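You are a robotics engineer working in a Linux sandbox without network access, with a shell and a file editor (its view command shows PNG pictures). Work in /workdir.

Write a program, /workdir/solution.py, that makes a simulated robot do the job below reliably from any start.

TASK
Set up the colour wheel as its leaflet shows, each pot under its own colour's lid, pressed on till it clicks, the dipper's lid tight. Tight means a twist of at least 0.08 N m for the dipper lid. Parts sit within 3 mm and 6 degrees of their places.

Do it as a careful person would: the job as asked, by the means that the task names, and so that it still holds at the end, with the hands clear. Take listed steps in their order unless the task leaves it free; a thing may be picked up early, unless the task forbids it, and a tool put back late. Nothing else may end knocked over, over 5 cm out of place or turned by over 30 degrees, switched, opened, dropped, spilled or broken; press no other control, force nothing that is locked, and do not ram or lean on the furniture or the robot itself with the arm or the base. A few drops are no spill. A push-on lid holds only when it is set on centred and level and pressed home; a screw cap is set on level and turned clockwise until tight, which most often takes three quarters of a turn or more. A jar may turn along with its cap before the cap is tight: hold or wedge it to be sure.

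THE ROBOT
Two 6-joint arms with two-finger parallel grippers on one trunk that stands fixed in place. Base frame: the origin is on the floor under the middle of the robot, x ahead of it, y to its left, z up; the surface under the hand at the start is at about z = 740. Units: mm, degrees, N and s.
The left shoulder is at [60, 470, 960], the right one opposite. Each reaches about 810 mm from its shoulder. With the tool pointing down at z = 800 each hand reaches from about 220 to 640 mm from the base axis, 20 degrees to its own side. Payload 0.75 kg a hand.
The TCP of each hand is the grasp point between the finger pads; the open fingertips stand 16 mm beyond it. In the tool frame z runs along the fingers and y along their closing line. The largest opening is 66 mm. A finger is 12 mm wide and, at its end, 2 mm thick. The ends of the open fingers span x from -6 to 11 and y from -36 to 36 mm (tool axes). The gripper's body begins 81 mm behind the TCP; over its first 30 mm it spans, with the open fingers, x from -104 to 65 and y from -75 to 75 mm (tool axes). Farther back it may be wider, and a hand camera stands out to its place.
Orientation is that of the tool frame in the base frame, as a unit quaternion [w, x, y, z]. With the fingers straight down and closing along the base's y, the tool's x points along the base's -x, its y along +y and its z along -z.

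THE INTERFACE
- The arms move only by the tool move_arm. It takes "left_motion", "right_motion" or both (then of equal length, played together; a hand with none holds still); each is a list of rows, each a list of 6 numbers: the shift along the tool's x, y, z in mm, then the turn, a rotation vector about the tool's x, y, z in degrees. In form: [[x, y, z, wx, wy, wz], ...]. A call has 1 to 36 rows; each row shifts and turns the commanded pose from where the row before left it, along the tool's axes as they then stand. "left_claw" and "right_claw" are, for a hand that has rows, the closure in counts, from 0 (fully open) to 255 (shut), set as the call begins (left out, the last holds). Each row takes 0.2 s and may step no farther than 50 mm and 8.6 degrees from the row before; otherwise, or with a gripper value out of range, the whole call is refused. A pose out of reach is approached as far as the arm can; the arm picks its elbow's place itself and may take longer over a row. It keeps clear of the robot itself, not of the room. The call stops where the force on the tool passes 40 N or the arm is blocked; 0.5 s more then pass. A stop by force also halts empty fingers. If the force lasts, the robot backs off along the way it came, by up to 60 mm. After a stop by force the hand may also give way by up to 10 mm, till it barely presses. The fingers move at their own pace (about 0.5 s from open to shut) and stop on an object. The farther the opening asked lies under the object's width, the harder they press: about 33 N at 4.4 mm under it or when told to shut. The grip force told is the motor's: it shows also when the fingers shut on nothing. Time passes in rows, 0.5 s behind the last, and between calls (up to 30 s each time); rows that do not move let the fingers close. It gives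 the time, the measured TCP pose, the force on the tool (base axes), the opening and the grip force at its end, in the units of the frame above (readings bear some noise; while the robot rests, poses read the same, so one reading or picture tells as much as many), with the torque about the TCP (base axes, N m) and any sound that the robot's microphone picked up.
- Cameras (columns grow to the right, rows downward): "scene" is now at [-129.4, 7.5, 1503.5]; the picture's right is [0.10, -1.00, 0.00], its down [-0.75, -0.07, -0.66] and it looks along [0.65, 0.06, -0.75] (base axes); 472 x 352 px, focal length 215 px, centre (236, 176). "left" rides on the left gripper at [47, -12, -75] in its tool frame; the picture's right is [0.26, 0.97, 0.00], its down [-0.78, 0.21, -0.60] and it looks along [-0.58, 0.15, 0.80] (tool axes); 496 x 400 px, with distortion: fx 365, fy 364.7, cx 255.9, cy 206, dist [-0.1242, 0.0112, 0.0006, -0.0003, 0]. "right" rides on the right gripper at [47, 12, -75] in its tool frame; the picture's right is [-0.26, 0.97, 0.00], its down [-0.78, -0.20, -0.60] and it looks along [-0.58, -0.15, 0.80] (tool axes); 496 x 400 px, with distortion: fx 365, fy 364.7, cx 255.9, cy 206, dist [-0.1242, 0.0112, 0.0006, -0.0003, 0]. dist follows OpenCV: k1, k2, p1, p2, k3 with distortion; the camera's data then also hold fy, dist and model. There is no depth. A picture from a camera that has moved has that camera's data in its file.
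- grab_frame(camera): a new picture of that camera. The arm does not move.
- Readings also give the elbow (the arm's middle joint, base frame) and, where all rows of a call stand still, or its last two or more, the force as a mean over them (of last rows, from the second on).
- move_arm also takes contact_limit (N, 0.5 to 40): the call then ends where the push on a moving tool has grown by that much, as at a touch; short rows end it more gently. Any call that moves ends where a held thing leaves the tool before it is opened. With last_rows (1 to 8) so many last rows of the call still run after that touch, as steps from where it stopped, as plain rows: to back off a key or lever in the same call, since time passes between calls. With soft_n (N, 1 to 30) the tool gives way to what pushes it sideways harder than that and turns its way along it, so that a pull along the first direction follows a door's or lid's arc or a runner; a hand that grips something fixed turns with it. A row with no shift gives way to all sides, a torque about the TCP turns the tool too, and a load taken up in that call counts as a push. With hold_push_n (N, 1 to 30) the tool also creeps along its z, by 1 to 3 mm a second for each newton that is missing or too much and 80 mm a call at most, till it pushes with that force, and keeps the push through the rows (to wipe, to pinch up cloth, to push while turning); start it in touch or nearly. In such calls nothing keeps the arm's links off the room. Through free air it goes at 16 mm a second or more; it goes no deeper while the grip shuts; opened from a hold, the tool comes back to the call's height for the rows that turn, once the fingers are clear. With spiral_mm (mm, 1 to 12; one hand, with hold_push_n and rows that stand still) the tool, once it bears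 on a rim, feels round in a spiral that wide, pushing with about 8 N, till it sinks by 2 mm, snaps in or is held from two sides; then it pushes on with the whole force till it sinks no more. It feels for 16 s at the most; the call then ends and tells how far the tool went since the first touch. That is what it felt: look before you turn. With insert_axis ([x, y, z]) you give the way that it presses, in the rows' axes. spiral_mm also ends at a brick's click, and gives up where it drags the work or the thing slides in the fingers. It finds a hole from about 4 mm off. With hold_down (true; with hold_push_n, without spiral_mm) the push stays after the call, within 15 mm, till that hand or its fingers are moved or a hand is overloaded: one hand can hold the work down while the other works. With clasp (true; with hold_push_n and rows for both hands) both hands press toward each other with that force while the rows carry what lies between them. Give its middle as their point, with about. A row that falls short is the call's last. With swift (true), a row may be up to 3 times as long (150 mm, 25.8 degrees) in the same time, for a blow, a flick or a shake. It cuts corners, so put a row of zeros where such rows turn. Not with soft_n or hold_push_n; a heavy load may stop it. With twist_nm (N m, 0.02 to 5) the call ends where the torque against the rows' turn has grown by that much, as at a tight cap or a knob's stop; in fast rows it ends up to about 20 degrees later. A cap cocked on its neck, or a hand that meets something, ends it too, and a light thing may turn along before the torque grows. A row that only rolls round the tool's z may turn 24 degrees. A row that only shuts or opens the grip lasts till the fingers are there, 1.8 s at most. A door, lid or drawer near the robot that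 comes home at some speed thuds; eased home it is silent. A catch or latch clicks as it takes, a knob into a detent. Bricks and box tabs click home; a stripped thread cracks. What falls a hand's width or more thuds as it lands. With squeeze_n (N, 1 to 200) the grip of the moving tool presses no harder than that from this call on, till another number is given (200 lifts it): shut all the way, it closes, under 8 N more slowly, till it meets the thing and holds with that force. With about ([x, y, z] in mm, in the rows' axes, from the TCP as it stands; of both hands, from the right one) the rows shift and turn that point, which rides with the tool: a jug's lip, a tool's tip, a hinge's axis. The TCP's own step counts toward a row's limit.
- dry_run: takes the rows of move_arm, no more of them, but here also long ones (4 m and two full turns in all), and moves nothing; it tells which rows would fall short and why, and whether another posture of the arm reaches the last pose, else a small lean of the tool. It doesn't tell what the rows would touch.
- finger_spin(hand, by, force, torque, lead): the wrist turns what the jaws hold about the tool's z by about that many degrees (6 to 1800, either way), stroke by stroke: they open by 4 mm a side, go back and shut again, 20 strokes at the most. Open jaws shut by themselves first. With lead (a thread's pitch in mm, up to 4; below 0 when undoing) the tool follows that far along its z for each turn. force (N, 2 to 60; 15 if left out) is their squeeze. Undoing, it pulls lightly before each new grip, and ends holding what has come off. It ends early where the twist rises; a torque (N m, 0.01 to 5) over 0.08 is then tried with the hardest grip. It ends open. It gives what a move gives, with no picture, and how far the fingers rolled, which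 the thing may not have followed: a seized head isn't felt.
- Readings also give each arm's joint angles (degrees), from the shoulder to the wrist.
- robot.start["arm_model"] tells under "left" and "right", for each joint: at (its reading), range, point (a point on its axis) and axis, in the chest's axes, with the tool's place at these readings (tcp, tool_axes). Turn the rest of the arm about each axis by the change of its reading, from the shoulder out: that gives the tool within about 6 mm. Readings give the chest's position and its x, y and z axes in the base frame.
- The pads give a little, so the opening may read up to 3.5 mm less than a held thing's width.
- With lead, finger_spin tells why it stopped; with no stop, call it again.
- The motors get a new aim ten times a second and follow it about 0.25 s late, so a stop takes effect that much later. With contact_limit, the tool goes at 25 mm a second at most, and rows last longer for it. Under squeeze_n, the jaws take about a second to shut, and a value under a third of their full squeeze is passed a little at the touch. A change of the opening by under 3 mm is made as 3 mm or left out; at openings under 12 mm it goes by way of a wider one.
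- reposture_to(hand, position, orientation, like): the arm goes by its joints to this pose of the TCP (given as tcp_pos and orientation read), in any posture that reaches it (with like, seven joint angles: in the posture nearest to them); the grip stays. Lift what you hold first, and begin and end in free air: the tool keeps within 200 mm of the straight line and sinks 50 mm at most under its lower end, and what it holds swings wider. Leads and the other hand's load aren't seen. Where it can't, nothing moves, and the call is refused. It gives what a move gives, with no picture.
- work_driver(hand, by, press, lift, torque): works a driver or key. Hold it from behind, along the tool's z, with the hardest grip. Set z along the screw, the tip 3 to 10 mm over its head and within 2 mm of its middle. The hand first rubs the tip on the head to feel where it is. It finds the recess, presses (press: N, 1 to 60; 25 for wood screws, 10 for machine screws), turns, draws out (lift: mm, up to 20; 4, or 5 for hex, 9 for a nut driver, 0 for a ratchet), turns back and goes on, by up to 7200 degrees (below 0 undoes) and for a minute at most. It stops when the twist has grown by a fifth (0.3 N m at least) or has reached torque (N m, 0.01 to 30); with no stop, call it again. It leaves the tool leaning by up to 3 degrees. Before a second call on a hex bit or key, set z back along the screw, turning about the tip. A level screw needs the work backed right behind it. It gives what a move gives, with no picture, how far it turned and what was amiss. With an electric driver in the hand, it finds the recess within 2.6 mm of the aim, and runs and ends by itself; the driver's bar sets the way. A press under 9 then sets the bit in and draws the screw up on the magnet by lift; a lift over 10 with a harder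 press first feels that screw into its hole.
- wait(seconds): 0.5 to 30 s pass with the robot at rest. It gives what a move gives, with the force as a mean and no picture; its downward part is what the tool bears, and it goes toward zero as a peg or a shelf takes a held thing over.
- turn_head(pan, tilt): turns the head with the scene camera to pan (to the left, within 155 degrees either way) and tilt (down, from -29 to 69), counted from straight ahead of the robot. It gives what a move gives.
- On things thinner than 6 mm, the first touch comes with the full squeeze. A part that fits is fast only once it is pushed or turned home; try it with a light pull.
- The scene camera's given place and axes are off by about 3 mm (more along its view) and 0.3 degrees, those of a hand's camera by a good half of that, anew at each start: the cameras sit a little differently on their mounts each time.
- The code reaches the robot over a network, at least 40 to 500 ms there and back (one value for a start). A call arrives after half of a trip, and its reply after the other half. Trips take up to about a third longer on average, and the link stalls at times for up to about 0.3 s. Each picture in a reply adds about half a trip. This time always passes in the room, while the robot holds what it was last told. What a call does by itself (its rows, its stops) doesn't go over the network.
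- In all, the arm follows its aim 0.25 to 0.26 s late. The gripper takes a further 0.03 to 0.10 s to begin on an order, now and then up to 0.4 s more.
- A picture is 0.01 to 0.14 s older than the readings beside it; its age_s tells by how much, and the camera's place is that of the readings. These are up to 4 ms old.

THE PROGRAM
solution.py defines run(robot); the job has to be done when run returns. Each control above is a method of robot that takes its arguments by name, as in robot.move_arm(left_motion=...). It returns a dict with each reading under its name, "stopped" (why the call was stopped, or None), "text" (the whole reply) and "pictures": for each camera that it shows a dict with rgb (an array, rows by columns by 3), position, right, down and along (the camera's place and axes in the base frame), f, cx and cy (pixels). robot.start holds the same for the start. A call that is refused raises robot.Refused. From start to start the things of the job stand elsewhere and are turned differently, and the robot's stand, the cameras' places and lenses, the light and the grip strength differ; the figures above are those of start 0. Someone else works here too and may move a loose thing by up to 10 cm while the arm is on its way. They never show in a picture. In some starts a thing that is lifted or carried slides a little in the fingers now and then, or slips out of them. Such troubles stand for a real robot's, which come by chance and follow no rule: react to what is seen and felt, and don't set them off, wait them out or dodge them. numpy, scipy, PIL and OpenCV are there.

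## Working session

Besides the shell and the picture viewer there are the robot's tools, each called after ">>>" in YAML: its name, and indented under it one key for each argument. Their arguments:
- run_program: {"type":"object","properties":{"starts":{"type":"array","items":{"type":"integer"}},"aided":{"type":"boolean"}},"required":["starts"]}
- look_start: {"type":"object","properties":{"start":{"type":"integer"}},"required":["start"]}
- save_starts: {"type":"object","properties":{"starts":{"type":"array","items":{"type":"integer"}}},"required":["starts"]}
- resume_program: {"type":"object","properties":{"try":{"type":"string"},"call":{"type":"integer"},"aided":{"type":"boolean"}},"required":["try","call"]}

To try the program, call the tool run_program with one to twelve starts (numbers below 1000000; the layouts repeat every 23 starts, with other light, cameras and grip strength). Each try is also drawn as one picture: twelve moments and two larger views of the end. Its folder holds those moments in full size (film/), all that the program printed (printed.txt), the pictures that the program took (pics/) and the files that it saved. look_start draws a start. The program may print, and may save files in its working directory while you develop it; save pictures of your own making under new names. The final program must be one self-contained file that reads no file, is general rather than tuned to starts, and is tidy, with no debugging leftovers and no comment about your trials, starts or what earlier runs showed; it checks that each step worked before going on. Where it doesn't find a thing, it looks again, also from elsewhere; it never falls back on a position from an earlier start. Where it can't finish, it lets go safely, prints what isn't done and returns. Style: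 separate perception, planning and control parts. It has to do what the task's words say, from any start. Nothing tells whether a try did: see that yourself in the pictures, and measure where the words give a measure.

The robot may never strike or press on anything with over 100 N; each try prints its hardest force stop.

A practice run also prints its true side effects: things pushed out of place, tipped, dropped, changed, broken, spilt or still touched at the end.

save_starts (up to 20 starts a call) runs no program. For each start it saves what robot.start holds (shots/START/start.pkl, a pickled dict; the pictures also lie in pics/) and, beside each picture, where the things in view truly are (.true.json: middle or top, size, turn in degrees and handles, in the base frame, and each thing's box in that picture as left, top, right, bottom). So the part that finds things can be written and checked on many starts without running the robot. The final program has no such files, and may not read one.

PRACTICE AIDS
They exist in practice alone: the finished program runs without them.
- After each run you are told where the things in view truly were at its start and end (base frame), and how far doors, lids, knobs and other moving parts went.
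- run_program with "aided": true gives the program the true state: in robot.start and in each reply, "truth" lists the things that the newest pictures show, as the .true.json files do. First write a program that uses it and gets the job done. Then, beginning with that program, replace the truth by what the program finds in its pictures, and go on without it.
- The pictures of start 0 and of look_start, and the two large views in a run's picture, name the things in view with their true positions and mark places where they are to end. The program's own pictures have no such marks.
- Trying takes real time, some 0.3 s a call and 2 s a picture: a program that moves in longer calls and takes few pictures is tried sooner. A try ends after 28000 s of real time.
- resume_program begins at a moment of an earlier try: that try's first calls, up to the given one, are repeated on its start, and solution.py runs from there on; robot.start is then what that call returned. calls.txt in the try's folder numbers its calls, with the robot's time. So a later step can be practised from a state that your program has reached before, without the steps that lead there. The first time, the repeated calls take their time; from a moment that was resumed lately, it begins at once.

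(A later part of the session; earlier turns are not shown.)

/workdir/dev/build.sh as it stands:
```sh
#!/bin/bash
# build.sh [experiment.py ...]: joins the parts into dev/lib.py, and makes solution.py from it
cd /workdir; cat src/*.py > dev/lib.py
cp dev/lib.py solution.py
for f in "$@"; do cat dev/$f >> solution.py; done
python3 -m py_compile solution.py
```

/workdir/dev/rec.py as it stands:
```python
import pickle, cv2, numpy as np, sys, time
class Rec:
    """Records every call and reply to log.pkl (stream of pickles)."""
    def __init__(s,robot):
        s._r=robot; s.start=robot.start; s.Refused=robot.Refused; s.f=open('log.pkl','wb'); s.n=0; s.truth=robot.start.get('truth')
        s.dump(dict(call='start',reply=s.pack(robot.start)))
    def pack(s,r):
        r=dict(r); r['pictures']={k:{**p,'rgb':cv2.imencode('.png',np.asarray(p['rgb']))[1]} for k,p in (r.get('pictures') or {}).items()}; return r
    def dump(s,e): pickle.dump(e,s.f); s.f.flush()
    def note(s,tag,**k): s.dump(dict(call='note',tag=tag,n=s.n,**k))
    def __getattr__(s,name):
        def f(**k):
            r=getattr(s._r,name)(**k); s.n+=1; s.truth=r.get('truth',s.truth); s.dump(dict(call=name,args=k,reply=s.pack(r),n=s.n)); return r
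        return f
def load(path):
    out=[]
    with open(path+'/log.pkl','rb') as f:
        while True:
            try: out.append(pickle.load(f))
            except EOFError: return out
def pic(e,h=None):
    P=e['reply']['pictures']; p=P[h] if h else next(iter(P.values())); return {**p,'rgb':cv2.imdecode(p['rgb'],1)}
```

```bash
cd /workdir && cat src/c_tumbled.py src/e_arm.py
```

```text
# ======================================================================================
# Perception: a part that may rest in any way
# ======================================================================================

AXES = np.vstack([UP, -UP, *(np.sin(tilt) * ring(1.0, round(24 * np.sin(tilt)))[0] + np.cos(tilt) * UP
                             for tilt in rad(np.arange(15, 166, 15)))])

Trial = namedtuple("Trial", "merit sound pose")


def edge_support(view, edges, outline, pose, shifts):
    """How well a view's edges run along a posed outline, summed over it, for each of some shifts in pixels."""
    pixels, ahead = (view.project(apply(pose, outline.points + step * outline.along)) for step in (0.0, 0.1))
    across = (unit(ahead - pixels) @ [1, -1j]) ** 2
    weights = np.c_[across.real, across.imag].ravel().astype(np.float32)
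    return view.sample(np.float32(pixels) + np.float32(shifts)[:, None], edges).reshape(len(shifts), -1) @ weights


def likely_poses(views, kind, middles, axes, offsets):
    """For each of some middles and axes of a part, the pose at one of the offsets that the edges in the
    views support best; the likeliest first."""
    fields = [cv2.GaussianBlur(np.dstack([field.real, field.imag]).astype(np.float32), (0, 0), 1.5)
              for field in (edge_field(view.image, view.open) for view in views)]
    found = []
    for middle in middles:
        shifts = [view.project(middle + offsets) - view.project(middle) for view in views]
        for axis in axes:
            pose = stance(middle + kind.height / 2 * axis, axis)
            outlines = [OUTLINES[kind](view, pose) for view in views]
            support = sum(edge_support(view, edges, outline, pose, shift)
                          for view, edges, outline, shift in zip(views, fields, outlines, shifts))
            found.append((np.max(support) / (sum(len(outline.points) for outline in outlines) + 20),
                          shifted(pose, offsets[np.argmax(support)])))
    return [pose for _, pose in sorted(found, key=lambda one: -one[0])]


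def skin(kind):
    """Patches on a pot or on either kind of lid: their points, their normals and whether they are coloured or white."""
    def top(radius, coloured):
        return ring(radius, 12)[0], UP, coloured

    def bottom(radius, coloured):
        return ring(radius, 12, -min(kind.height, PAINT_DEPTH))[0], -UP, coloured

    return {LID: (top(4, True), top(9, True), top(14.5, False), (*ring(LID.radius, 24, -5.0), False),
                  bottom(4, False), bottom(9, False), bottom(15, False)),
            POT: (top(4, True), top(8, True), (*ring(NECK_RADIUS, 36, -3.0), False),
                  (*ring(PAINT_RADIUS, 24, -10.0), True), (*ring(PAINT_RADIUS, 24, -19.0), True),
                  bottom(7, True), bottom(12.5, True)),
            CAP: (top(8, True), top(20, True), (*ring(CAP.radius, 12, -6.0), True),
                  bottom(8, True), bottom(20, True))}[kind]


def like_part(part, hsv, strictness=0.0):
    """Which pixels have a part's own colour, judged with a strictness from 0 to 1."""
    hue, saturation, value = np.moveaxis(hsv, -1, 0)
    if part is THE_CAP:
        return value < 120 - 60 * strictness
    return (saturation > 0.15 + 0.5 * strictness) & (colour_index(hue) == COLOURS.index(part.colour))


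def like_white(hsv, strictness=0.0):
    return (hsv[..., 1] < 0.3) & (hsv[..., 2] > 80 + 160 * strictness)


def colour_share(views, part, pose):
    """The share of a part's surface that shows its colour, or white, where it should."""
    if part is THE_DIPPER:
        return 1.0
    right = []
    for view in views:
        eye = apply(inverse(pose), view.eye)
        for points, normals, coloured in skin(part.kind):
            shown = points[(unit(eye - points) * normals).sum(1) > (0.5 if normals.ndim > 1 else 0.25)]
            for hsv in map(hsv_of, colours_at(view, pose, shown) if len(shown) else ()):
                right.append(like_part(part, hsv) if coloured else like_white(hsv, -0.2))
    return np.sum(right) / (len(right) + 1)


def hollowness(view, pose):
    """How much darker than the rest the darkest part is of the dipper lid's end that faces a camera."""
    end = -CAP.height * (facing(view, pose)[1] < 0)
    shades = colours_at(view, pose, np.vstack([ring(radius, 24, end)[0] for radius in (6.0, 11.0, 15.0, 18.0)]))
    return np.ptp(np.log(np.percentile(shades.mean(1), (8, 60)) + 5)) if len(shades) > 10 else 0.0


def right_way_round(views, pose):
    """The pose of the dipper's lid, whose outline is the same either way up, with its hollow end below its top."""
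    rises = [facing(view, pose)[1] for view in views]
    votes = sum(rise * np.sign(0.3 - hollowness(view, pose)) for view, rise in zip(views, rises))
    return pose if votes > 0 else pose @ upside_down(CAP)


def try_pose(views, table, part, guess, spans):
    """Fits a part near a guess, leaving out what other parts hide of it, and judges the outcome."""
    kind = part.kind
    views = [view.without(table.hiding(part, middle_of(kind, guess), view.eye)) for view in views]
    fit = fit_outline(views, guess, OUTLINES[kind], spans, doubt_of(4, 4, 10, 10), slack=1.2)
    colour = colour_share(views, part, fit.pose) * table.allows(part, fit.pose)
    tilt, exposed = tilt_of(fit.pose), table.off_wheel(middle_of(kind, fit.pose)) > 0
    plain = (part.colour and tilt < rad(45)) or (kind is LID and exposed)
    sound = fit.matched >= 60 and fit.share >= (0.7 if plain else 0.53 if tilt > TIPPED else 0.6) and colour >= 0.62
    return Trial(fit.matched * fit.share * colour ** 2 * (1.0 if sound else 0.5), sound, fit.pose)


def find_pose(views, table, part, middle):
    """The pose of a part whose middle is within about 20 mm of a point and which may be turned any way;
    None if the views agree on none."""
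    def trials_near(centre, axes, reach, pitch, spans):
        offsets = cubic_grid(reach, pitch)
        offsets = offsets[(table.sunk(part, centre + offsets) < 2.0) | ~offsets.any(1)]
        axes = [axis for axis in axes if part is not THE_DIPPER or axis[2] > -0.3]
        guesses = likely_poses(views, part.kind, [centre], axes, offsets)
        slopes = [round(guess[2, 2], 2) for guess in guesses]
        return [try_pose(views, table, part, guess, spans) for rank, guess in enumerate(guesses)
                if rank < 12 or slopes[:rank].count(slopes[rank]) < 2]

    trials = sorted(trials_near(middle, AXES, 21, 3.0, (8, 5, 3, 2)), key=attrgetter("merit"))[-3:]
    for rough in [trial.pose for trial in trials]:
        axes = [UP, -UP, rough[:3, 2], -rough[:3, 2], *unit(ring(0.2, 8, 1.0)[0]) @ rough[:3, :3].T]
        trials += trials_near(middle_of(part.kind, rough), axes, 9, 1.0, (4, 3, 2))
    best = max(trials, key=attrgetter("merit"))
    if not best.sound:
        return None
    return right_way_round(views, best.pose) if part is THE_CAP else best.pose


def traces_of(view, table, part):
    """Points at which a view shows something that may be a part, turned any way."""
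    if part is THE_DIPPER:
        middles = view.on_level(view.centre, MAT_Z) + square_grid(120, 40.0).reshape(-1, 3)
        middles[:, 2] = table.floor(middles) + HEX_APOTHEM
        offsets = square_grid(20, 2.0).reshape(-1, 3)
        poses = likely_poses([view], DIPPER, middles[table.holds(middles)], ring(1.0, 36)[0], offsets)
        return [middle_of(DIPPER, pose) for pose in poses[:2]]
    hsv = cv2.cvtColor(cv2.GaussianBlur(view.image, (0, 0), 0.7), cv2.COLOR_RGB2HSV)
    areas = np.array([0.6, 6.0]) * part.kind.radius ** 2
    pixels = patches(view, [like_part(part, hsv, strictness) for strictness in np.linspace(1, 0, 5)], areas, WHEEL_Z)
    if part.kind is LID:
        others = [apply(pose, part_shape(other.kind)) for other, pose in table.poses().items() if other != part]
        whites = [like_white(hsv, strictness) for strictness in np.linspace(1, 0, 9)]
        pixels += patches(view.without(others), whites, areas, WHEEL_Z)
    return [point for pixel in pixels if table.holds(point := standing_at(view, table, pixel, part.kind.radius))]


# ======================================================================================
# Control: one arm
# ======================================================================================

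SAG = rad([0.0, 0.5, 0.0, 0.0, 0.0, 0.0])
SPARE = rad([5.0, 0.7, 5.0, 5.0, 5.0, 5.0])
STIFFNESS = 1000 * np.array([60.0, 240.0, 250.0, 25.0, 110.0, 10.0])
MOST_ERROR = np.r_[[4.0] * 3, [rad(0.8)] * 3]


def read_pose(reply, hand):
    w, x, y, z = reply[hand + "_orientation"]
    return frame(Rotation.from_quat([x, y, z, w]).as_matrix(), reply[hand + "_tcp_pos"])


def claw_for(opening):
    return int(np.clip(round(np.interp(opening, (0, 14, 56.2, FULL_OPENING), (255, 200, 40, 0))), 0, 255))


class Slipped(Exception):
    """The load has left the fingers."""


class Arm:
    """Moves an arm to true poses.  Its joints stick and lag, so the aim of each is led past
    its goal by an amount that is learnt on the way."""

    def __init__(self, robot, hand):
        self.robot, self.hand = robot, hand
        self.side = 1 if hand == "left" else -1
        self._read_model(robot.start)
        self.chain = self.read_chain
        picture = robot.start["pictures"][hand]
        self.mount = inverse(read_pose(robot.start, hand)) @ camera_pose(picture)
        self.heard = ""
        self.load, self.held = None, np.eye(4)  # the part in the hand, and its pose in the tool's frame
        self._take(robot.start)
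        self.command = self.read_chain.pose(self.angles)
        self.bias = np.zeros(6)
        self.play = rad([0.28, 0.75, 0.35, 0.15, 0.2, 0.28])

    def _read_model(self, start):
        model = start["arm_model"][self.hand]
        chest = frame(np.array(start.get("chest axes", np.eye(3)), float).T, start.get("chest position", (0, 0, 960)))
        self.joints = [j for j, (low, high) in enumerate(model["range"]) if high > low]
        points = apply(chest, model["point"])[self.joints]
        tool = chest @ frame(nearest_rotation(np.array(model["tool_axes"]).T), model["tcp"])
        corners = np.array([points[1], points[2], points[4], tool[:3, 3]])
        self.read_chain = Chain(points[1], np.linalg.norm(np.diff(corners, axis=0), axis=1))
        angles = self.read_chain.solve(tool)
        axes = np.array(model["axis"])[self.joints] @ chest[:3, :3].T
        self.senses = np.sign((self.read_chain.links(angles)[0] * axes).sum(1))
        self.origins = angles - self.senses * rad(model["at"])[self.joints]
        self.limits = np.sort(self.origins[:, None] + self.senses[:, None] * rad(model["range"])[self.joints], 1)

    def _take(self, reply):
        """Takes over a reply's readings; the tool's pose refines the coarse joint angles."""
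        self.reply = reply
        self.heard += str(reply.get("heard", ""))
        self.opening = reply[self.hand + "_gripper_width"]
        angles = self.origins + self.senses * rad(reply[self.hand + "_joint angles"])[self.joints]
        weights = np.r_[[1 / 0.12] * 3, [1 / rad(0.05)] * 3]
        slopes = self.read_chain.jacobian(angles) * weights[:, None]
        error = step_between(self.read_chain.pose(angles), read_pose(reply, self.hand)) * weights
        self.angles = angles + np.linalg.solve(slopes.T @ slopes + np.eye(6) / rad(0.04) ** 2, slopes.T @ error)

    @property
    def pose(self):
        return self.chain.pose(self.angles)

    def overreach(self, pose, bend=rad(16)):
        """How far a pose takes the worst joint past what is good for it: the elbow and the wrist
        should stay bent, and no joint should be at its end."""
        angles, (low, high) = self.chain.solve(pose), self.limits.T
        return max(bend - angles[2], rad(9) - angles[4], abs(angles[3]) - rad(130),
                   (np.maximum(low - angles, angles - high) + SPARE).max())

    def reaches(self, pose, bend=rad(16)):
        return bool(self.overreach(pose, bend) < 0)

    def load_shape(self):
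        """A list of the load's points in the tool's frame; empty without a load."""
        return [apply(self.held, part_shape(self.load.kind))] if self.load else []

    def shape(self):
        """Points over the hand and its load, in the tool's frame."""
        return np.vstack([hand_shape(FULL_OPENING)[0], *self.load_shape()])

    def picture(self):
        return self.robot.grab_frame(camera=self.hand)["pictures"][self.hand]

    def view(self, picture=None):
        """A new view from the hand's camera, with the fingers marked as covering it."""
        view = View(picture or self.picture(), self.pose @ self.mount)
        view.hide_fingers(self.pose, self.opening)
        return view

    def within_range(self, command):
        """A command with no joint past its end, where the robot would drop a part of it untold."""
        low, high = self.limits.T
        return self.read_chain.pose(np.clip(self.read_chain.solve(command), low + rad(0.1), high - rad(0.1)))

    def send(self, commands, rest=0, opening=None, **options):
        """Plays a list of commanded poses, one row each, then rests for some rows.  False if
        the arm was stopped or fell short."""
        poses = [self.command]
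        for goal in map(self.within_range, commands):
            start, step = poses[-1], step_between(poses[-1], goal)
            count = int(max(np.linalg.norm(step[:3]) / 48, np.linalg.norm(step[3:]) / rad(8.3))) + 1
            poses += [nudged(start, step * (k + 1) / count) for k in range(count)]
        poses += [poses[-1]] * rest
        if opening is not None:
            options[self.hand + "_claw"] = claw_for(opening)
        for first in range(0, len(poses) - 1, 36):
            part = poses[first:first + 37]
            steps = [inverse(a) @ b for a, b in zip(part, part[1:])]
            rows = [np.r_[s[:3, 3], np.degrees(turn_of(s[:3, :3]))].round(4).tolist() for s in steps]
            self._take(self.robot.move_arm(**{self.hand + "_motion": rows}, **options))
            reached = self.read_chain.pose(self.angles)
            short = "out of reach" in self.reply["text"] and np.linalg.norm((reached - part[-1])[:3, 3]) > 20
            halted = self.reply["stopped"] or short
            self.command = reached if halted else part[-1]
            if self.load and self.opening < self.load.kind.width - 4:
                raise Slipped()
            if halted:
                return False
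        return True

    def command_for(self, angles, way):
        """The command that brings the joints to these angles, each coming that way (-1, 0, 1)."""
        return nudged(self.read_chain.pose(angles + way * self.play - SAG), self.bias)

    def levers(self, angles, point):
        """How a point of the tool moves with each joint."""
        slopes = self.chain.jacobian(angles)
        return slopes[:3] + np.cross(slopes[3:].T, self.chain.pose(angles)[:3, :3] @ point).T

    def pushing(self, angles, point, force, way=np.zeros(6)):
        """The command with which a point of the tool, held up at these angles, pushes down with
        a force.  The shoulder is on its way down; the other joints come the given way."""
        give = self.levers(angles, point).T @ (-force * UP) / STIFFNESS
        return self.command_for(angles + give, np.where(np.arange(6) == 1, 1.0, way))

    def grip(self, opening, squeeze=200.0):
        self.send([], rest=4, opening=opening, squeeze_n=squeeze)

    def relax(self):
        """Eases the push off whatever the hand bears on, without lifting the hand."""
        step = step_between(self.command, self.pushing(self.angles, TIP, 0.0))
        self.send([nudged(self.command, share * step) for share in (0.35, 0.7, 1.0)])

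    def bearing(self):
        """The rotation about the upright whose x points from the shoulder to the tool."""
        return turn_z(heading(self.pose[:3, 3] - self.chain.shoulder))

    def lead(self, path):
        """Commands that draw the sticking joints along a list of joint angles, and the way in
        which each joint goes last."""
        commands, at, way = [], self.angles, np.zeros(6)
        for angles in path:
            moves = np.abs(angles - at) > rad(0.03)
            way = np.where(moves, np.sign(angles - at), way)
            at = np.where(moves, angles, at)
            commands.append(self.command_for(at, way))
        return commands, way

    def trace(self, goals, speed):
        """Joint angles, a row apart, along straight lines through the goals at `speed` mm/s."""
        path, start = [], self.pose
        for goal in goals:
            step = step_between(start, goal)
            length = max(np.linalg.norm(step[:3]), 250 * np.linalg.norm(step[3:]))
            count = int(length / (0.2 * speed)) + 1
            shares = np.arange(1, count + 1) / count
            if goal is goals[-1] and length / count > 5:
                shares = np.r_[shares[:-1], 1 - np.array([0.45, 0.15, 0.0]) / count]
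            path += [self.chain.solve(nudged(start, step * share)) for share in shares]
            start = goal
        return path

    def follow(self, path, learn=True, **options):
        commands, way = self.lead(path)
        done = self.send(commands, **options)
        if done and learn and np.allclose(self.command, commands[-1], atol=0.01):
            error = step_between(self.pose, self.chain.pose(path[-1]))
            self.bias = self.bias + 0.3 * np.clip(error, -MOST_ERROR, MOST_ERROR)
            levers = self.chain.jacobian(self.angles)[:3, :2]
            self.play[:2] += 0.15 * way[:2] * np.clip(error[:3] @ levers / (levers ** 2).sum(0), -0.006, 0.006)
        return done

    def move(self, *goals, speed=150.0, **options):
        """Moves through the goals in free air."""
        return self.follow(self.trace(goals, speed), **options)

    def settle(self, goal, point=np.zeros(3), level=0.7, height=1.5, tries=6, learn=True):
        """Homes in on a goal till a point of the tool is within the bounds.  Gives what is left."""
        for attempt in range(tries + 1):
            error = apply(goal, point) - apply(self.pose, point)
            if attempt == tries or (np.hypot(*error[:2]) < level and abs(error[2]) < height):
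                return error
            levers = self.levers(self.angles, point)
            joints = [0, 1, 4]
            change = np.zeros(6)
            change[joints] = np.linalg.solve(levers[:, joints], error)
            if np.abs(step_between(self.chain.pose(self.angles + change), goal)[3:]).max() < rad(1.0):
                self.follow([self.angles + change], learn)
            else:
                self.move(goal, speed=40.0, learn=learn)
```

```bash
cd /workdir && dev/build.sh && cp solution.py keep/solution_052.py && diff -rq src src_bak_051; grep -n -E "open\(|pickle|truth\b|import (sys|os|time)|/workdir|print\(" solution.py; awk 'length>120' solution.py | wc -l; wc -l solution.py; md5sum solution.py
```

```text
821:    """The hues that a colour may have, for a channel that the camera has clipped may in truth be brighter."""
1991:            [truth], wheel, misfit = fit_arms([model], levelled(seen, WHEEL_Z))
1996:            (arm.chain, arm.mount), table.wheel = truth, wheel
2013:        for arm, truth in zip(models, truths):
2014:            arm.chain, arm.mount = truth
2464:        print(f"Stopped: {trouble}.")
2465:        print("Not done:", ", ".join(str(part) for part in STEPS if part not in job.done))
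0
2467 solution.py
358b26a0e00b2282f16d8bf47c43f32e  solution.py
```

>>> run_program:
  starts: [185,186,187,188,189,190,191,192,193,194,195,196]

```text
start 185: the program ran to its end; ended at 1212 s after 876 calls; force stops 0; side effects: none; picture: runs/052_start185/film.png
truly, at the start (base frame, mm): colour wheel disc middle [510.0, 10.0, 760.0], turned -90.0 degrees; yellow paint pot middle [380.0, 12.0, 757.0], turned -96.0 degrees; orange paint pot middle [651.0, 188.0, 769.0], turned -71.0 degrees; red paint pot middle [448.0, 196.0, 769.0], turned 104.0 degrees; pink paint pot middle [569.0, 226.0, 769.0], turned -90.0 degrees; purple paint pot middle [354.0, 272.0, 757.0], turned 89.0 degrees; blue paint pot middle [440.0, 277.0, 769.0], turned -152.0 degrees; teal paint pot middle [506.0, 218.0, 769.0], turned 82.0 degrees; green paint pot middle [444.0, 347.0, 769.0], turned 143.0 degrees; water dipper middle [623.0, 329.0, 777.0], turned 30.0 degrees; yellow pot lid middle [504.0, -269.0, 757.0], turned 128.0 degrees; orange pot lid middle [374.0, -303.0, 745.0], turned 36.0 degrees; red pot lid middle [654.0, -165.0, 757.0], turned 63.0 degrees; pink pot lid middle [472.0, -154.0, 757.0], turned 1.0 degrees; purple pot lid middle [560.0, -129.0, 757.0], turned 7.0 degrees; blue pot lid middle [433.0, -206.0, 757.0], turned -90.0 degrees
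truly, at the end (base frame, mm): colour wheel disc middle [511.0, 10.0, 760.0], turned -90.0 degrees; yellow paint pot middle [578.0, 9.0, 774.0], turned -36.0 degrees; red paint pot middle [511.0, -58.0, 774.0], turned 25.0 degrees; pink paint pot middle [463.0, -38.0, 774.0], turned -99.0 degrees; purple paint pot middle [442.0, 9.0, 774.0], turned 90.0 degrees; blue paint pot middle [463.0, 58.0, 774.0], turned 178.0 degrees; teal paint pot middle [511.0, 77.0, 774.0], turned 73.0 degrees; green paint pot middle [559.0, 57.0, 774.0], turned 152.0 degrees; water dipper middle [511.0, 10.0, 782.0], turned -31.0 degrees; yellow pot lid middle [578.0, 9.0, 790.0], turned 38.0 degrees; orange pot lid middle [559.0, -38.0, 790.0], turned 117.0 degrees; red pot lid middle [511.0, -58.0, 790.0], turned 74.0 degrees; pink pot lid middle [463.0, -38.0, 790.0], turned 11.0 degrees; purple pot lid middle [442.0, 9.0, 790.0], turned 27.0 degrees; blue pot lid middle [463.0, 58.0, 790.0], turned -120.0 degrees; teal pot lid middle [511.0, 77.0, 790.0], turned -58.0 degrees

start 186: the program ran to its end; ended at 1255 s after 761 calls; force stops 0; side effects: none; picture: runs/052_start186/film.png
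truly, at the start (base frame, mm): colour wheel disc middle [510.0, 60.0, 760.0], turned -90.0 degrees; yellow paint pot middle [501.0, 276.0, 769.0], turned -90.0 degrees; orange paint pot middle [587.0, 211.0, 769.0], turned 103.0 degrees; red paint pot middle [446.0, 207.0, 769.0], turned -98.0 degrees; pink paint pot middle [657.0, 160.0, 769.0], turned -76.0 degrees; purple paint pot middle [348.0, 334.0, 757.0], turned -104.0 degrees; blue paint pot middle [342.0, 278.0, 757.0], turned 42.0 degrees; teal paint pot middle [378.0, 219.0, 757.0], turned -46.0 degrees; green paint pot middle [427.0, 317.0, 769.0], turned 145.0 degrees; water dipper middle [533.0, 412.0, 777.0], turned 28.0 degrees; yellow pot lid middle [495.0, -223.0, 757.0], turned -155.0 degrees; orange pot lid middle [401.0, -283.0, 757.0], turned -44.0 degrees; red pot lid middle [569.0, -156.0, 757.0], turned -90.0 degrees; pink pot lid middle [322.0, -42.0, 745.0], turned 99.0 degrees; purple pot lid middle [647.0, -109.0, 757.0], turned 147.0 degrees; blue pot lid middle [364.0, -132.0, 745.0], turned -36.0 degrees
truly, at the end (base frame, mm): colour wheel disc middle [511.0, 60.0, 760.0], turned -90.0 degrees; yellow paint pot middle [579.0, 59.0, 774.0], turned -60.0 degrees; orange paint pot middle [559.0, 12.0, 774.0], turned 114.0 degrees; red paint pot middle [511.0, -8.0, 774.0], turned -87.0 degrees; water dipper middle [511.0, 60.0, 782.0], turned -32.0 degrees; yellow pot lid middle [579.0, 59.0, 790.0], turned -85.0 degrees; orange pot lid middle [559.0, 12.0, 790.0], turned 66.0 degrees; red pot lid middle [511.0, -8.0, 790.0], turned -90.0 degrees; pink pot lid middle [462.0, 11.0, 790.0], turned 109.0 degrees; purple pot lid middle [443.0, 60.0, 790.0], turned 166.0 degrees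; blue pot lid middle [462.0, 108.0, 790.0], turned 4.0 degrees; teal pot lid middle [510.0, 128.0, 790.0], turned -39.0 degrees; green pot lid middle [559.0, 108.0, 790.0], turned -48.0 degrees; dipper lid middle [511.0, 60.0, 805.0], turned -141.0 degrees

start 187: the program ran to its end; ended at 1251 s after 833 calls; force stops 0; side effects: none; picture: runs/052_start187/film.png
truly, at the start (base frame, mm): colour wheel disc middle [510.0, -40.0, 760.0], turned -90.0 degrees; yellow paint pot middle [415.0, 315.0, 769.0], turned 128.0 degrees; orange paint pot middle [551.0, 138.0, 769.0], turned 114.0 degrees; red paint pot middle [370.0, 237.0, 757.0], turned -160.0 degrees; pink paint pot middle [629.0, 108.0, 769.0], turned 173.0 degrees; purple paint pot middle [351.0, 164.0, 757.0], turned 152.0 degrees; blue paint pot middle [484.0, 247.0, 769.0], turned 85.0 degrees; teal paint pot middle [473.0, 114.0, 769.0], turned 145.0 degrees; green paint pot middle [407.0, 93.0, 769.0], turned -66.0 degrees; water dipper middle [636.0, 190.0, 777.0], turned 73.0 degrees; yellow pot lid middle [399.0, -341.0, 757.0], turned 136.0 degrees; orange pot lid middle [509.0, -367.0, 757.0], turned 70.0 degrees; red pot lid middle [659.0, -186.0, 757.0], turned 177.0 degrees; pink pot lid middle [433.0, -190.0, 757.0], turned -90.0 degrees; purple pot lid middle [665.0, -135.0, 757.0], turned 23.0 degrees; blue pot lid middle [296.0, -191.0, 745.0], turned 151.0 degrees
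truly, at the end (base frame, mm): colour wheel disc middle [510.0, -40.0, 760.0], turned -90.0 degrees; yellow paint pot middle [578.0, -40.0, 774.0], turned 87.0 degrees; orange paint pot middle [558.0, -88.0, 774.0], turned 84.0 degrees; red paint pot middle [510.0, -108.0, 774.0], turned 161.0 degrees; green paint pot middle [558.0, 7.0, 774.0], turned -27.0 degrees; water dipper middle [510.0, -40.0, 782.0], turned 31.0 degrees; yellow pot lid middle [578.0, -40.0, 790.0], turned -113.0 degrees; orange pot lid middle [558.0, -88.0, 790.0], turned 100.0 degrees; red pot lid middle [510.0, -108.0, 790.0], turned 176.0 degrees; pink pot lid middle [461.0, -88.0, 790.0], turned -79.0 degrees; purple pot lid middle [442.0, -40.0, 790.0], turned 22.0 degrees; blue pot lid middle [461.0, 8.0, 790.0], turned -159.0 degrees; teal pot lid middle [510.0, 28.0, 790.0], turned -30.0 degrees; green pot lid middle [558.0, 7.0, 790.0], turned -11.0 degrees; dipper lid middle [510.0, -40.0, 805.0], turned -146.0 degrees

start 188: the program ran to its end; ended at 1336 s after 877 calls; force stops 0; side effects: none; picture: runs/052_start188/film.png
truly, at the start (base frame, mm): colour wheel disc middle [510.0, -40.0, 760.0], turned -90.0 degrees; yellow paint pot middle [373.0, 274.0, 757.0], turned 58.0 degrees; orange paint pot middle [593.0, 152.0, 769.0], turned 15.0 degrees; red paint pot middle [424.0, 301.0, 769.0], turned 94.0 degrees; pink paint pot middle [661.0, 135.0, 769.0], turned 121.0 degrees; purple paint pot middle [354.0, 207.0, 757.0], turned -168.0 degrees; blue paint pot middle [343.0, 143.0, 755.0], turned 99.0 degrees; teal paint pot middle [485.0, 288.0, 769.0], turned 73.0 degrees; green paint pot middle [482.0, 215.0, 769.0], turned 111.0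 degrees; water dipper middle [651.0, 225.0, 777.0], turned -70.0 degrees; yellow pot lid middle [428.0, -385.0, 757.0], turned -17.0 degrees; orange pot lid middle [287.0, -273.0, 745.0], turned -92.0 degrees; red pot lid middle [630.0, -248.0, 757.0], turned 114.0 degrees; pink pot lid middle [328.0, -113.0, 745.0], turned -60.0 degrees; purple pot lid middle [567.0, -246.0, 757.0], turned 46.0 degrees; blue pot lid middle [301.0, -172.0, 745.0], turned -163.0 degrees
truly, at the end (base frame, mm): colour wheel disc middle [504.0, -94.0, 760.0], turned -90.0 degrees; yellow paint pot middle [572.0, -94.0, 774.0], turned -3.0 degrees; red paint pot middle [504.0, -162.0, 774.0], turned 74.0 degrees; pink paint pot middle [456.0, -141.0, 774.0], turned 53.0 degrees; purple paint pot middle [436.0, -93.0, 774.0], turned -108.0 degrees; blue paint pot middle [457.0, -45.0, 774.0], turned 72.0 degrees; teal paint pot middle [505.0, -25.0, 774.0], turned 82.0 degrees; green paint pot middle [553.0, -45.0, 774.0], turned 56.0 degrees; water dipper middle [504.0, -94.0, 782.0], turned -150.0 degrees; orange pot lid middle [552.0, -142.0, 790.0], turned -41.0 degrees; red pot lid middle [504.0, -162.0, 790.0], turned 124.0 degrees; pink pot lid middle [456.0, -141.0, 790.0], turned -88.0 degrees; purple pot lid middle [436.0, -93.0, 790.0], turned 66.0 degrees; blue pot lid middle [457.0, -45.0, 790.0], turned -154.0 degrees; teal pot lid middle [505.0, -25.0, 790.0], turned -69.0 degrees; green pot lid middle [553.0, -45.0, 790.0], turned -96.0 degrees

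start 189: the program ran to its end; ended at 1127 s after 792 calls; force stops 0; side effects: none; picture: runs/052_start189/film.png
truly, at the start (base frame, mm): colour wheel disc middle [510.0, 10.0, 760.0], turned -90.0 degrees; yellow paint pot middle [347.0, 256.0, 757.0], turned 26.0 degrees; orange paint pot middle [617.0, 220.0, 769.0], turned -144.0 degrees; red paint pot middle [353.0, 315.0, 757.0], turned -146.0 degrees; pink paint pot middle [664.0, 131.0, 769.0], turned -143.0 degrees; purple paint pot middle [443.0, 271.0, 769.0], turned -157.0 degrees; blue paint pot middle [419.0, 344.0, 769.0], turned 31.0 degrees; teal paint pot middle [447.0, 159.0, 769.0], turned -163.0 degrees; green paint pot middle [482.0, 372.0, 769.0], turned -104.0 degrees; water dipper middle [521.0, 306.0, 777.0], turned -79.0 degrees; yellow pot lid middle [429.0, -306.0, 757.0], turned -165.0 degrees; orange pot lid middle [497.0, -340.0, 757.0], turned 32.0 degrees; red pot lid middle [581.0, -147.0, 757.0], turned -178.0 degrees; pink pot lid middle [446.0, -183.0, 757.0], turned 31.0 degrees; purple pot lid middle [647.0, -191.0, 757.0], turned -172.0 degrees; blue pot lid middle [339.0, -177.0, 745.0], turned -149.0 degrees
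truly, at the end (base frame, mm): colour wheel disc middle [511.0, 10.0, 760.0], turned -90.0 degrees; yellow paint pot middle [579.0, 10.0, 774.0], turned -84.0 degrees; orange paint pot middle [559.0, -38.0, 774.0], turned 160.0 degrees; water dipper middle [511.0, 10.0, 782.0], turned -89.0 degrees; yellow pot lid middle [579.0, 10.0, 790.0], turned -75.0 degrees; orange pot lid middle [559.0, -38.0, 790.0], turned 22.0 degrees; red pot lid middle [511.0, -58.0, 790.0], turned -168.0 degrees; pink pot lid middle [463.0, -38.0, 790.0], turned 41.0 degrees; purple pot lid middle [443.0, 10.0, 790.0], turned -146.0 degrees; blue pot lid middle [463.0, 58.0, 790.0], turned 121.0 degrees; teal pot lid middle [511.0, 78.0, 790.0], turned -40.0 degrees; green pot lid middle [559.0, 58.0, 790.0], turned -54.0 degrees; dipper lid middle [511.0, 10.0, 805.0], turned 137.0 degrees

start 190: the program ran to its end; ended at 1367 s after 791 calls; force stops 0; side effects: none; picture: runs/052_start190/film.png
truly, at the start (base frame, mm): colour wheel disc middle [510.0, -140.0, 760.0], turned -90.0 degrees; yellow paint pot middle [492.0, 171.0, 769.0], turned 1.0 degrees; orange paint pot middle [655.0, -197.0, 769.0], turned 30.0 degrees; red paint pot middle [490.0, 28.0, 769.0], turned 175.0 degrees; pink paint pot middle [666.0, -128.0, 769.0], turned -123.0 degrees; purple paint pot middle [371.0, 69.0, 757.0], turned 179.0 degrees; blue paint pot middle [397.0, 224.0, 769.0], turned 97.0 degrees; teal paint pot middle [469.0, 223.0, 769.0], turned 125.0 degrees; green paint pot middle [361.0, 162.0, 757.0], turned -167.0 degrees; water dipper middle [572.0, 234.0, 777.0], turned 92.0 degrees; yellow pot lid middle [299.0, -397.0, 745.0], turned -94.0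 degrees; orange pot lid middle [431.0, -482.0, 757.0], turned 75.0 degrees; red pot lid middle [594.0, -363.0, 757.0], turned 113.0 degrees; pink pot lid middle [460.0, -282.0, 757.0], turned -34.0 degrees; purple pot lid middle [655.0, -261.0, 757.0], turned -136.0 degrees; blue pot lid middle [338.0, -247.0, 745.0], turned -158.0 degrees
truly, at the end (base frame, mm): colour wheel disc middle [510.0, -140.0, 760.0], turned -90.0 degrees; yellow paint pot middle [577.0, -140.0, 774.0], turned -50.0 degrees; red paint pot middle [510.0, -208.0, 774.0], turned 155.0 degrees; pink paint pot middle [461.0, -188.0, 774.0], turned -83.0 degrees; purple paint pot middle [442.0, -140.0, 774.0], turned 179.0 degrees; blue paint pot middle [461.0, -92.0, 774.0], turned 57.0 degrees; teal paint pot middle [509.0, -72.0, 774.0], turned 92.0 degrees; green paint pot middle [557.0, -92.0, 774.0], turned 118.0 degrees; water dipper middle [510.0, -140.0, 782.0], turned 32.0 degrees; yellow pot lid middle [577.0, -140.0, 790.0], turned -165.0 degrees; orange pot lid middle [558.0, -188.0, 790.0], turned 104.0 degrees; red pot lid middle [510.0, -208.0, 790.0], turned 134.0 degrees; pink pot lid middle [461.0, -188.0, 790.0], turned -23.0 degrees; purple pot lid middle [442.0, -140.0, 790.0], turned -102.0 degrees; blue pot lid middle [461.0, -92.0, 790.0], turned -148.0 degrees; teal pot lid middle [509.0, -72.0, 790.0], turned -81.0 degrees

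start 191: the program ran to its end; ended at 1170 s after 810 calls; force stops 0; side effects: none; picture: runs/052_start191/film.png
truly, at the start (base frame, mm): colour wheel disc middle [515.0, -40.0, 760.0], turned -90.0 degrees; yellow paint pot middle [365.0, -121.0, 757.0], turned -105.0 degrees; orange paint pot middle [630.0, 178.0, 769.0], turned -162.0 degrees; red paint pot middle [418.0, 246.0, 769.0], turned -39.0 degrees; pink paint pot middle [623.0, 117.0, 769.0], turned -167.0 degrees; purple paint pot middle [459.0, 315.0, 769.0], turned -42.0 degrees; blue paint pot middle [452.0, 122.0, 769.0], turned -58.0 degrees; teal paint pot middle [348.0, 156.0, 757.0], turned 148.0 degrees; green paint pot middle [367.0, 304.0, 757.0], turned 40.0 degrees; water dipper middle [529.0, 307.0, 777.0], turned -84.0 degrees; yellow pot lid middle [354.0, -339.0, 745.0], turned -41.0 degrees; orange pot lid middle [502.0, -402.0, 757.0], turned -128.0 degrees; red pot lid middle [655.0, -246.0, 757.0], turned 89.0 degrees; pink pot lid middle [393.0, -202.0, 753.0], turned 143.0 degrees; purple pot lid middle [601.0, -200.0, 757.0], turned -93.0 degrees; blue pot lid middle [439.0, -257.0, 757.0], turned -90.0 degrees
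truly, at the end (base frame, mm): colour wheel disc middle [516.0, -39.0, 760.0], turned -90.0 degrees; yellow paint pot middle [584.0, -39.0, 774.0], turned -166.0 degrees; orange paint pot middle [565.0, -87.0, 774.0], turned 159.0 degrees; red paint pot middle [516.0, -108.0, 774.0], turned -56.0 degrees; pink paint pot middle [469.0, -88.0, 774.0], turned 151.0 degrees; purple paint pot middle [449.0, -40.0, 774.0], turned -82.0 degrees; blue paint pot middle [468.0, 8.0, 774.0], turned -69.0 degrees; teal paint pot middle [516.0, 29.0, 774.0], turned 138.0 degrees; water dipper middle [516.0, -40.0, 782.0], turned -151.0 degrees; red pot lid middle [516.0, -108.0, 790.0], turned 90.0 degrees; pink pot lid middle [469.0, -88.0, 790.0], turned 18.0 degrees; purple pot lid middle [449.0, -40.0, 790.0], turned -73.0 degrees; blue pot lid middle [468.0, 8.0, 790.0], turned -100.0 degrees; teal pot lid middle [516.0, 29.0, 790.0], turned -101.0 degrees; dipper lid middle [516.0, -40.0, 805.0], turned 33.0 degrees

start 192: the program ran to its end; ended at 1250 s after 854 calls; force stops 0; side effects: none; picture: runs/052_start192/film.png
truly, at the start (base frame, mm): colour wheel disc middle [510.0, -90.0, 760.0], turned -90.0 degrees; yellow paint pot middle [507.0, 279.0, 769.0], turned -69.0 degrees; orange paint pot middle [565.0, 101.0, 769.0], turned 111.0 degrees; red paint pot middle [460.0, 150.0, 769.0], turned 178.0 degrees; pink paint pot middle [619.0, 66.0, 769.0], turned 127.0 degrees; purple paint pot middle [368.0, 56.0, 755.0], turned -89.0 degrees; blue paint pot middle [380.0, 131.0, 757.0], turned -145.0 degrees; teal paint pot middle [368.0, 229.0, 757.0], turned -4.0 degrees; green paint pot middle [488.0, 80.0, 769.0], turned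 160.0 degrees; water dipper middle [610.0, 186.0, 777.0], turned 36.0 degrees; yellow pot lid middle [321.0, -366.0, 745.0], turned 23.0 degrees; orange pot lid middle [384.0, -440.0, 752.0], turned 14.0 degrees; red pot lid middle [587.0, -257.0, 757.0], turned -14.0 degrees; pink pot lid middle [497.0, -299.0, 757.0], turned -5.0 degrees; purple pot lid middle [643.0, -233.0, 757.0], turned 126.0 degrees; blue pot lid middle [397.0, -263.0, 757.0], turned -10.0 degrees
truly, at the end (base frame, mm): colour wheel disc middle [510.0, -90.0, 760.0], turned -90.0 degrees; yellow paint pot middle [578.0, -90.0, 774.0], turned -140.0 degrees; orange paint pot middle [558.0, -137.0, 774.0], turned 20.0 degrees; red paint pot middle [510.0, -157.0, 774.0], turned 138.0 degrees; pink paint pot middle [462.0, -137.0, 774.0], turned 56.0 degrees; purple paint pot middle [442.0, -90.0, 774.0], turned -37.0 degrees; blue paint pot middle [462.0, -41.0, 774.0], turned -114.0 degrees; teal paint pot middle [511.0, -21.0, 774.0], turned -104.0 degrees; green paint pot middle [559.0, -42.0, 774.0], turned 101.0 degrees; water dipper middle [510.0, -89.0, 782.0], turned -31.0 degrees; yellow pot lid middle [578.0, -90.0, 790.0], turned -59.0 degrees; orange pot lid middle [558.0, -137.0, 790.0], turned 111.0 degrees; red pot lid middle [510.0, -157.0, 790.0], turned 5.0 degrees; pink pot lid middle [462.0, -137.0, 790.0], turned 34.0 degrees; purple pot lid middle [442.0, -90.0, 790.0], turned 155.0 degrees; blue pot lid middle [462.0, -41.0, 790.0], turned 8.0 degrees

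start 193: the program ran to its end; ended at 1696 s after 1040 calls; force stops 0; side effects: none; picture: runs/052_start193/film.png
truly, at the start (base frame, mm): colour wheel disc middle [520.0, -35.0, 760.0], turned -89.0 degrees; yellow paint pot middle [353.0, 125.0, 755.0], turned 87.0 degrees; orange paint pot middle [660.0, 31.0, 769.0], turned 68.0 degrees; red paint pot middle [491.0, 176.0, 769.0], turned -89.0 degrees; pink paint pot middle [625.0, 149.0, 769.0], turned 175.0 degrees; purple paint pot middle [343.0, 169.0, 757.0], turned 14.0 degrees; blue paint pot middle [348.0, 238.0, 755.0], turned 88.0 degrees; teal paint pot middle [421.0, 173.0, 769.0], turned 89.0 degrees; green paint pot middle [365.0, 330.0, 755.0], turned -92.0 degrees; water dipper middle [538.0, 299.0, 777.0], turned -2.0 degrees; yellow pot lid middle [489.0, -369.0, 757.0], turned -58.0 degrees; orange pot lid middle [316.0, -297.0, 745.0], turned 74.0 degrees; red pot lid middle [628.0, -251.0, 757.0], turned 160.0 degrees; pink pot lid middle [338.0, -113.0, 745.0], turned -61.0 degrees; purple pot lid middle [562.0, -196.0, 757.0], turned 138.0 degrees; blue pot lid middle [429.0, -234.0, 757.0], turned 83.0 degrees
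truly, at the end (base frame, mm): colour wheel disc middle [521.0, -35.0, 760.0], turned -89.0 degrees; yellow paint pot middle [589.0, -33.0, 774.0], turned -123.0 degrees; orange paint pot middle [570.0, -82.0, 774.0], turned -41.0 degrees; pink paint pot middle [474.0, -83.0, 774.0], turned 158.0 degrees; purple paint pot middle [453.0, -36.0, 774.0], turned 45.0 degrees; blue paint pot middle [472.0, 12.0, 774.0], turned 127.0 degrees; teal paint pot middle [519.0, 33.0, 774.0], turned 90.0 degrees; green paint pot middle [568.0, 14.0, 774.0], turned -98.0 degrees; water dipper middle [521.0, -35.0, 782.0], turned -90.0 degrees; yellow pot lid middle [589.0, -33.0, 790.0], turned 62.0 degrees; orange pot lid middle [570.0, -82.0, 790.0], turned 160.0 degrees; red pot lid middle [522.0, -102.0, 790.0], turned 171.0 degrees; pink pot lid middle [474.0, -83.0, 790.0], turned -70.0 degrees; purple pot lid middle [453.0, -36.0, 790.0], turned 159.0 degrees; blue pot lid middle [472.0, 12.0, 790.0], turned 125.0 degrees; teal pot lid middle [519.0, 33.0, 790.0], turned 161.0 degrees

start 194: the program ran to its end; ended at 1640 s after 857 calls; force stops 0; side effects: none; picture: runs/052_start194/film.png
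truly, at the start (base frame, mm): colour wheel disc middle [510.0, -90.0, 760.0], turned -90.0 degrees; yellow paint pot middle [487.0, 179.0, 769.0], turned -108.0 degrees; orange paint pot middle [565.0, 104.0, 769.0], turned -30.0 degrees; red paint pot middle [492.0, 282.0, 769.0], turned 132.0 degrees; pink paint pot middle [623.0, 69.0, 769.0], turned 74.0 degrees; purple paint pot middle [420.0, 96.0, 769.0], turned -167.0 degrees; blue paint pot middle [367.0, 213.0, 757.0], turned 99.0 degrees; teal paint pot middle [352.0, -202.0, 757.0], turned -14.0 degrees; green paint pot middle [428.0, 271.0, 769.0], turned -38.0 degrees; water dipper middle [633.0, 136.0, 777.0], turned 100.0 degrees; yellow pot lid middle [423.0, -462.0, 757.0], turned -152.0 degrees; orange pot lid middle [289.0, -320.0, 745.0], turned -141.0 degrees; red pot lid middle [667.0, -201.0, 757.0], turned -29.0 degrees; pink pot lid middle [351.0, -305.0, 745.0], turned 5.0 degrees; purple pot lid middle [623.0, -314.0, 757.0], turned -159.0 degrees; blue pot lid middle [449.0, -288.0, 757.0], turned -19.0 degrees
truly, at the end (base frame, mm): colour wheel disc middle [511.0, -89.0, 760.0], turned -90.0 degrees; yellow paint pot middle [579.0, -89.0, 774.0], turned -179.0 degrees; orange paint pot middle [559.0, -137.0, 774.0], turned -123.0 degrees; red paint pot middle [510.0, -157.0, 774.0], turned 97.0 degrees; pink paint pot middle [463.0, -138.0, 774.0], turned 5.0 degrees; purple paint pot middle [443.0, -89.0, 774.0], turned -158.0 degrees; blue paint pot middle [463.0, -41.0, 774.0], turned 40.0 degrees; teal paint pot middle [511.0, -21.0, 774.0], turned -56.0 degrees; green paint pot middle [559.0, -41.0, 774.0], turned -109.0 degrees; water dipper middle [511.0, -89.0,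 782.0], turned 28.0 degrees; yellow pot lid middle [579.0, -89.0, 790.0], turned -173.0 degrees; orange pot lid middle [559.0, -137.0, 790.0], turned 128.0 degrees; red pot lid middle [510.0, -157.0, 790.0], turned -20.0 degrees; pink pot lid middle [463.0, -138.0, 790.0], turned 4.0 degrees; purple pot lid middle [443.0, -89.0, 790.0], turned -129.0 degrees; blue pot lid middle [463.0, -41.0, 790.0], turned 0.0 degrees

start 195: the program ran to its end; ended at 1538 s after 902 calls; force stops 0; side effects: none; picture: runs/052_start195/film.png
truly, at the start (base frame, mm): colour wheel disc middle [510.0, -40.0, 760.0], turned -90.0 degrees; yellow paint pot middle [430.0, 212.0, 769.0], turned -128.0 degrees; orange paint pot middle [653.0, -22.0, 769.0], turned -75.0 degrees; red paint pot middle [344.0, 249.0, 757.0], turned 178.0 degrees; pink paint pot middle [630.0, 95.0, 769.0], turned -126.0 degrees; purple paint pot middle [367.0, 130.0, 755.0], turned 90.0 degrees; blue paint pot middle [421.0, 274.0, 769.0], turned 4.0 degrees; teal paint pot middle [367.0, -150.0, 757.0], turned 37.0 degrees; green paint pot middle [460.0, 342.0, 769.0], turned 162.0 degrees; water dipper middle [633.0, 292.0, 777.0], turned -105.0 degrees; yellow pot lid middle [342.0, -361.0, 745.0], turned -26.0 degrees; orange pot lid middle [457.0, -406.0, 757.0], turned -20.0 degrees; red pot lid middle [664.0, -212.0, 757.0], turned -57.0 degrees; pink pot lid middle [433.0, -190.0, 757.0], turned -90.0 degrees; purple pot lid middle [592.0, -219.0, 757.0], turned -144.0 degrees; blue pot lid middle [433.0, -256.0, 757.0], turned -90.0 degrees
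truly, at the end (base frame, mm): colour wheel disc middle [511.0, -39.0, 760.0], turned -90.0 degrees; yellow paint pot middle [579.0, -39.0, 774.0], turned 144.0 degrees; orange paint pot middle [560.0, -87.0, 774.0], turned 30.0 degrees; red paint pot middle [511.0, -107.0, 774.0], turned 126.0 degrees; green paint pot middle [559.0, 8.0, 774.0], turned -147.0 degrees; water dipper middle [512.0, -39.0, 782.0], turned -150.0 degrees; yellow pot lid middle [579.0, -39.0, 790.0], turned -126.0 degrees; orange pot lid middle [560.0, -87.0, 790.0], turned -35.0 degrees; red pot lid middle [511.0, -107.0, 790.0], turned -56.0 degrees; pink pot lid middle [463.0, -87.0, 790.0], turned -77.0 degrees; purple pot lid middle [444.0, -39.0, 790.0], turned -123.0 degrees; blue pot lid middle [463.0, 9.0, 790.0], turned -99.0 degrees; teal pot lid middle [511.0, 29.0, 790.0], turned -100.0 degrees; green pot lid middle [559.0, 8.0, 790.0], turned -20.0 degrees; dipper lid middle [512.0, -39.0, 805.0], turned -52.0 degrees

start 196: the program ran to its end; ended at 1085 s after 748 calls; force stops 0; side effects: none; picture: runs/052_start196/film.png
truly, at the start (base frame, mm): colour wheel disc middle [518.0, -140.0, 760.0], turned -91.0 degrees; yellow paint pot middle [417.0, 204.0, 769.0], turned -29.0 degrees; orange paint pot middle [582.0, 76.0, 769.0], turned 145.0 degrees; red paint pot middle [344.0, 48.0, 757.0], turned 93.0 degrees; pink paint pot middle [655.0, -189.0, 769.0], turned 99.0 degrees; purple paint pot middle [358.0, -216.0, 757.0], turned -125.0 degrees; blue paint pot middle [501.0, 87.0, 769.0], turned -21.0 degrees; teal paint pot middle [479.0, 3.0, 769.0], turned -156.0 degrees; green paint pot middle [354.0, 103.0, 757.0], turned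 -132.0 degrees; water dipper middle [539.0, 238.0, 777.0], turned 121.0 degrees; yellow pot lid middle [459.0, -513.0, 757.0], turned -15.0 degrees; orange pot lid middle [278.0, -378.0, 745.0], turned 125.0 degrees; red pot lid middle [672.0, -290.0, 757.0], turned -167.0 degrees; pink pot lid middle [407.0, -293.0, 757.0], turned 177.0 degrees; purple pot lid middle [561.0, -347.0, 757.0], turned -58.0 degrees; blue pot lid middle [346.0, -310.0, 745.0], turned -23.0 degrees
truly, at the end (base frame, mm): colour wheel disc middle [518.0, -140.0, 760.0], turned -91.0 degrees; yellow paint pot middle [586.0, -141.0, 774.0], turned -72.0 degrees; orange paint pot middle [565.0, -189.0, 774.0], turned 53.0 degrees; red paint pot middle [517.0, -208.0, 774.0], turned 103.0 degrees; pink paint pot middle [469.0, -187.0, 774.0], turned 118.0 degrees; purple paint pot middle [450.0, -139.0, 774.0], turned -147.0 degrees; blue paint pot middle [471.0, -90.0, 774.0], turned -64.0 degrees; teal paint pot middle [519.0, -72.0, 774.0], turned -159.0 degrees; green paint pot middle [567.0, -92.0, 774.0], turned -173.0 degrees; water dipper middle [518.0, -140.0, 782.0], turned 30.0 degrees; yellow pot lid middle [586.0, -141.0, 790.0], turned -27.0 degrees; orange pot lid middle [565.0, -189.0, 790.0], turned -116.0 degrees; red pot lid middle [517.0, -208.0, 790.0], turned -168.0 degrees; pink pot lid middle [469.0, -187.0, 790.0], turned -154.0 degrees; purple pot lid middle [450.0, -139.0, 790.0], turned -29.0 degrees; blue pot lid middle [471.0, -90.0, 790.0], turned -4.0 degrees
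```

```bash
cd /workdir && for d in runs/052_start*; do echo "$d printed: [$(cat $d/printed.txt)] $(cmp $d/solution.py solution.py && echo same)"; done; head -c 1500 runs/052_start188/calls.txt; echo; ls runs/052_start188 runs/052_start188/film; ls runs/052_start188/pics | wc -l; ls runs/052_start188/pics | tail -6
```

```text
runs/052_start185 printed: [] same
runs/052_start186 printed: [] same
runs/052_start187 printed: [] same
runs/052_start188 printed: [] same
runs/052_start189 printed: [] same
runs/052_start190 printed: [] same
runs/052_start191 printed: [] same
runs/052_start192 printed: [] same
runs/052_start193 printed: [] same
runs/052_start194 printed: [] same
runs/052_start195 printed: [] same
runs/052_start196 printed: [] same
1 0.8 s move_arm
2 3.6 s move_arm
3 4.5 s move_arm
4 7.3 s move_arm
5 8.6 s turn_head
6 8.7 s grab_frame
7 13.1 s move_arm
8 13.3 s grab_frame
9 18.9 s move_arm
10 19.0 s grab_frame
11 21.9 s move_arm
12 22.0 s grab_frame
13 24.9 s move_arm
14 25.0 s grab_frame
15 28.2 s move_arm
16 28.4 s grab_frame
17 31.2 s move_arm
18 31.3 s grab_frame
19 34.4 s move_arm
20 34.6 s grab_frame
21 36.7 s move_arm
22 36.8 s grab_frame
23 38.8 s move_arm
24 38.9 s grab_frame
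25 40.3 s move_arm
26 43.7 s move_arm
27 47.2 s move_arm
28 47.3 s grab_frame
29 51.5 s move_arm
30 51.7 s grab_frame
31 53.9 s move_arm
32 54.0 s grab_frame
33 56.7 s move_arm
34 56.9 s grab_frame
35 60.0 s move_arm
36 60.2 s grab_frame
37 63.0 s move_arm
38 63.1 s grab_frame
39 65.9 s move_arm
40 66.0 s grab_frame
41 68.5 s move_arm
42 68.6 s grab_frame
43 70.7 s move_arm
44 70.8 s grab_frame
45 72.1 s move_arm
46 75.5 s move_arm
47 79.0 s move_arm
48 79.1 s grab_frame
49 80.2 s move_arm
50 83.7 s move_arm
51 86.5 s move_arm
52 86.6 s grab_frame
53 88.1 s move_arm
54 91.0 s move_arm
55 93.2 s move_arm
56 93.4 s grab_frame
57 95.3 s move_arm
58 95.5 s grab_frame
59 97.2 s move_arm
60 97.3 s grab_frame
61 99.3 s move_arm
62 99.4 s grab_frame
63 101.1 s move_arm
64 101.3 s grab_frame
65 103.2 s move_arm
66 103.5 s grab_frame
67 104.3 s move_arm
68 107.2 s move_arm
69 110.9 s move_arm
70 111.0 s grab_frame
71 112.7 s move_arm
72 112.8 s grab_frame
73 114.6 s move_arm
74 114.7 s grab_frame
75 116.6 s move_arm
76 116.8 s grab_
runs/052_start188:
calls.txt
film
film.png
pics
printed.txt
solution.py

runs/052_start188/film:
00_0s.png
01_37s.png
02_91s.png
03_142s.png
04_202s.png
05_322s.png
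06_443s.png
07_681s.png
08_796s.png
09_930s.png
10_1148s.png
11_1336s.png
312
909_right.json
909_right.png
916_right.json
916_right.png
923_right.json
923_right.png
```

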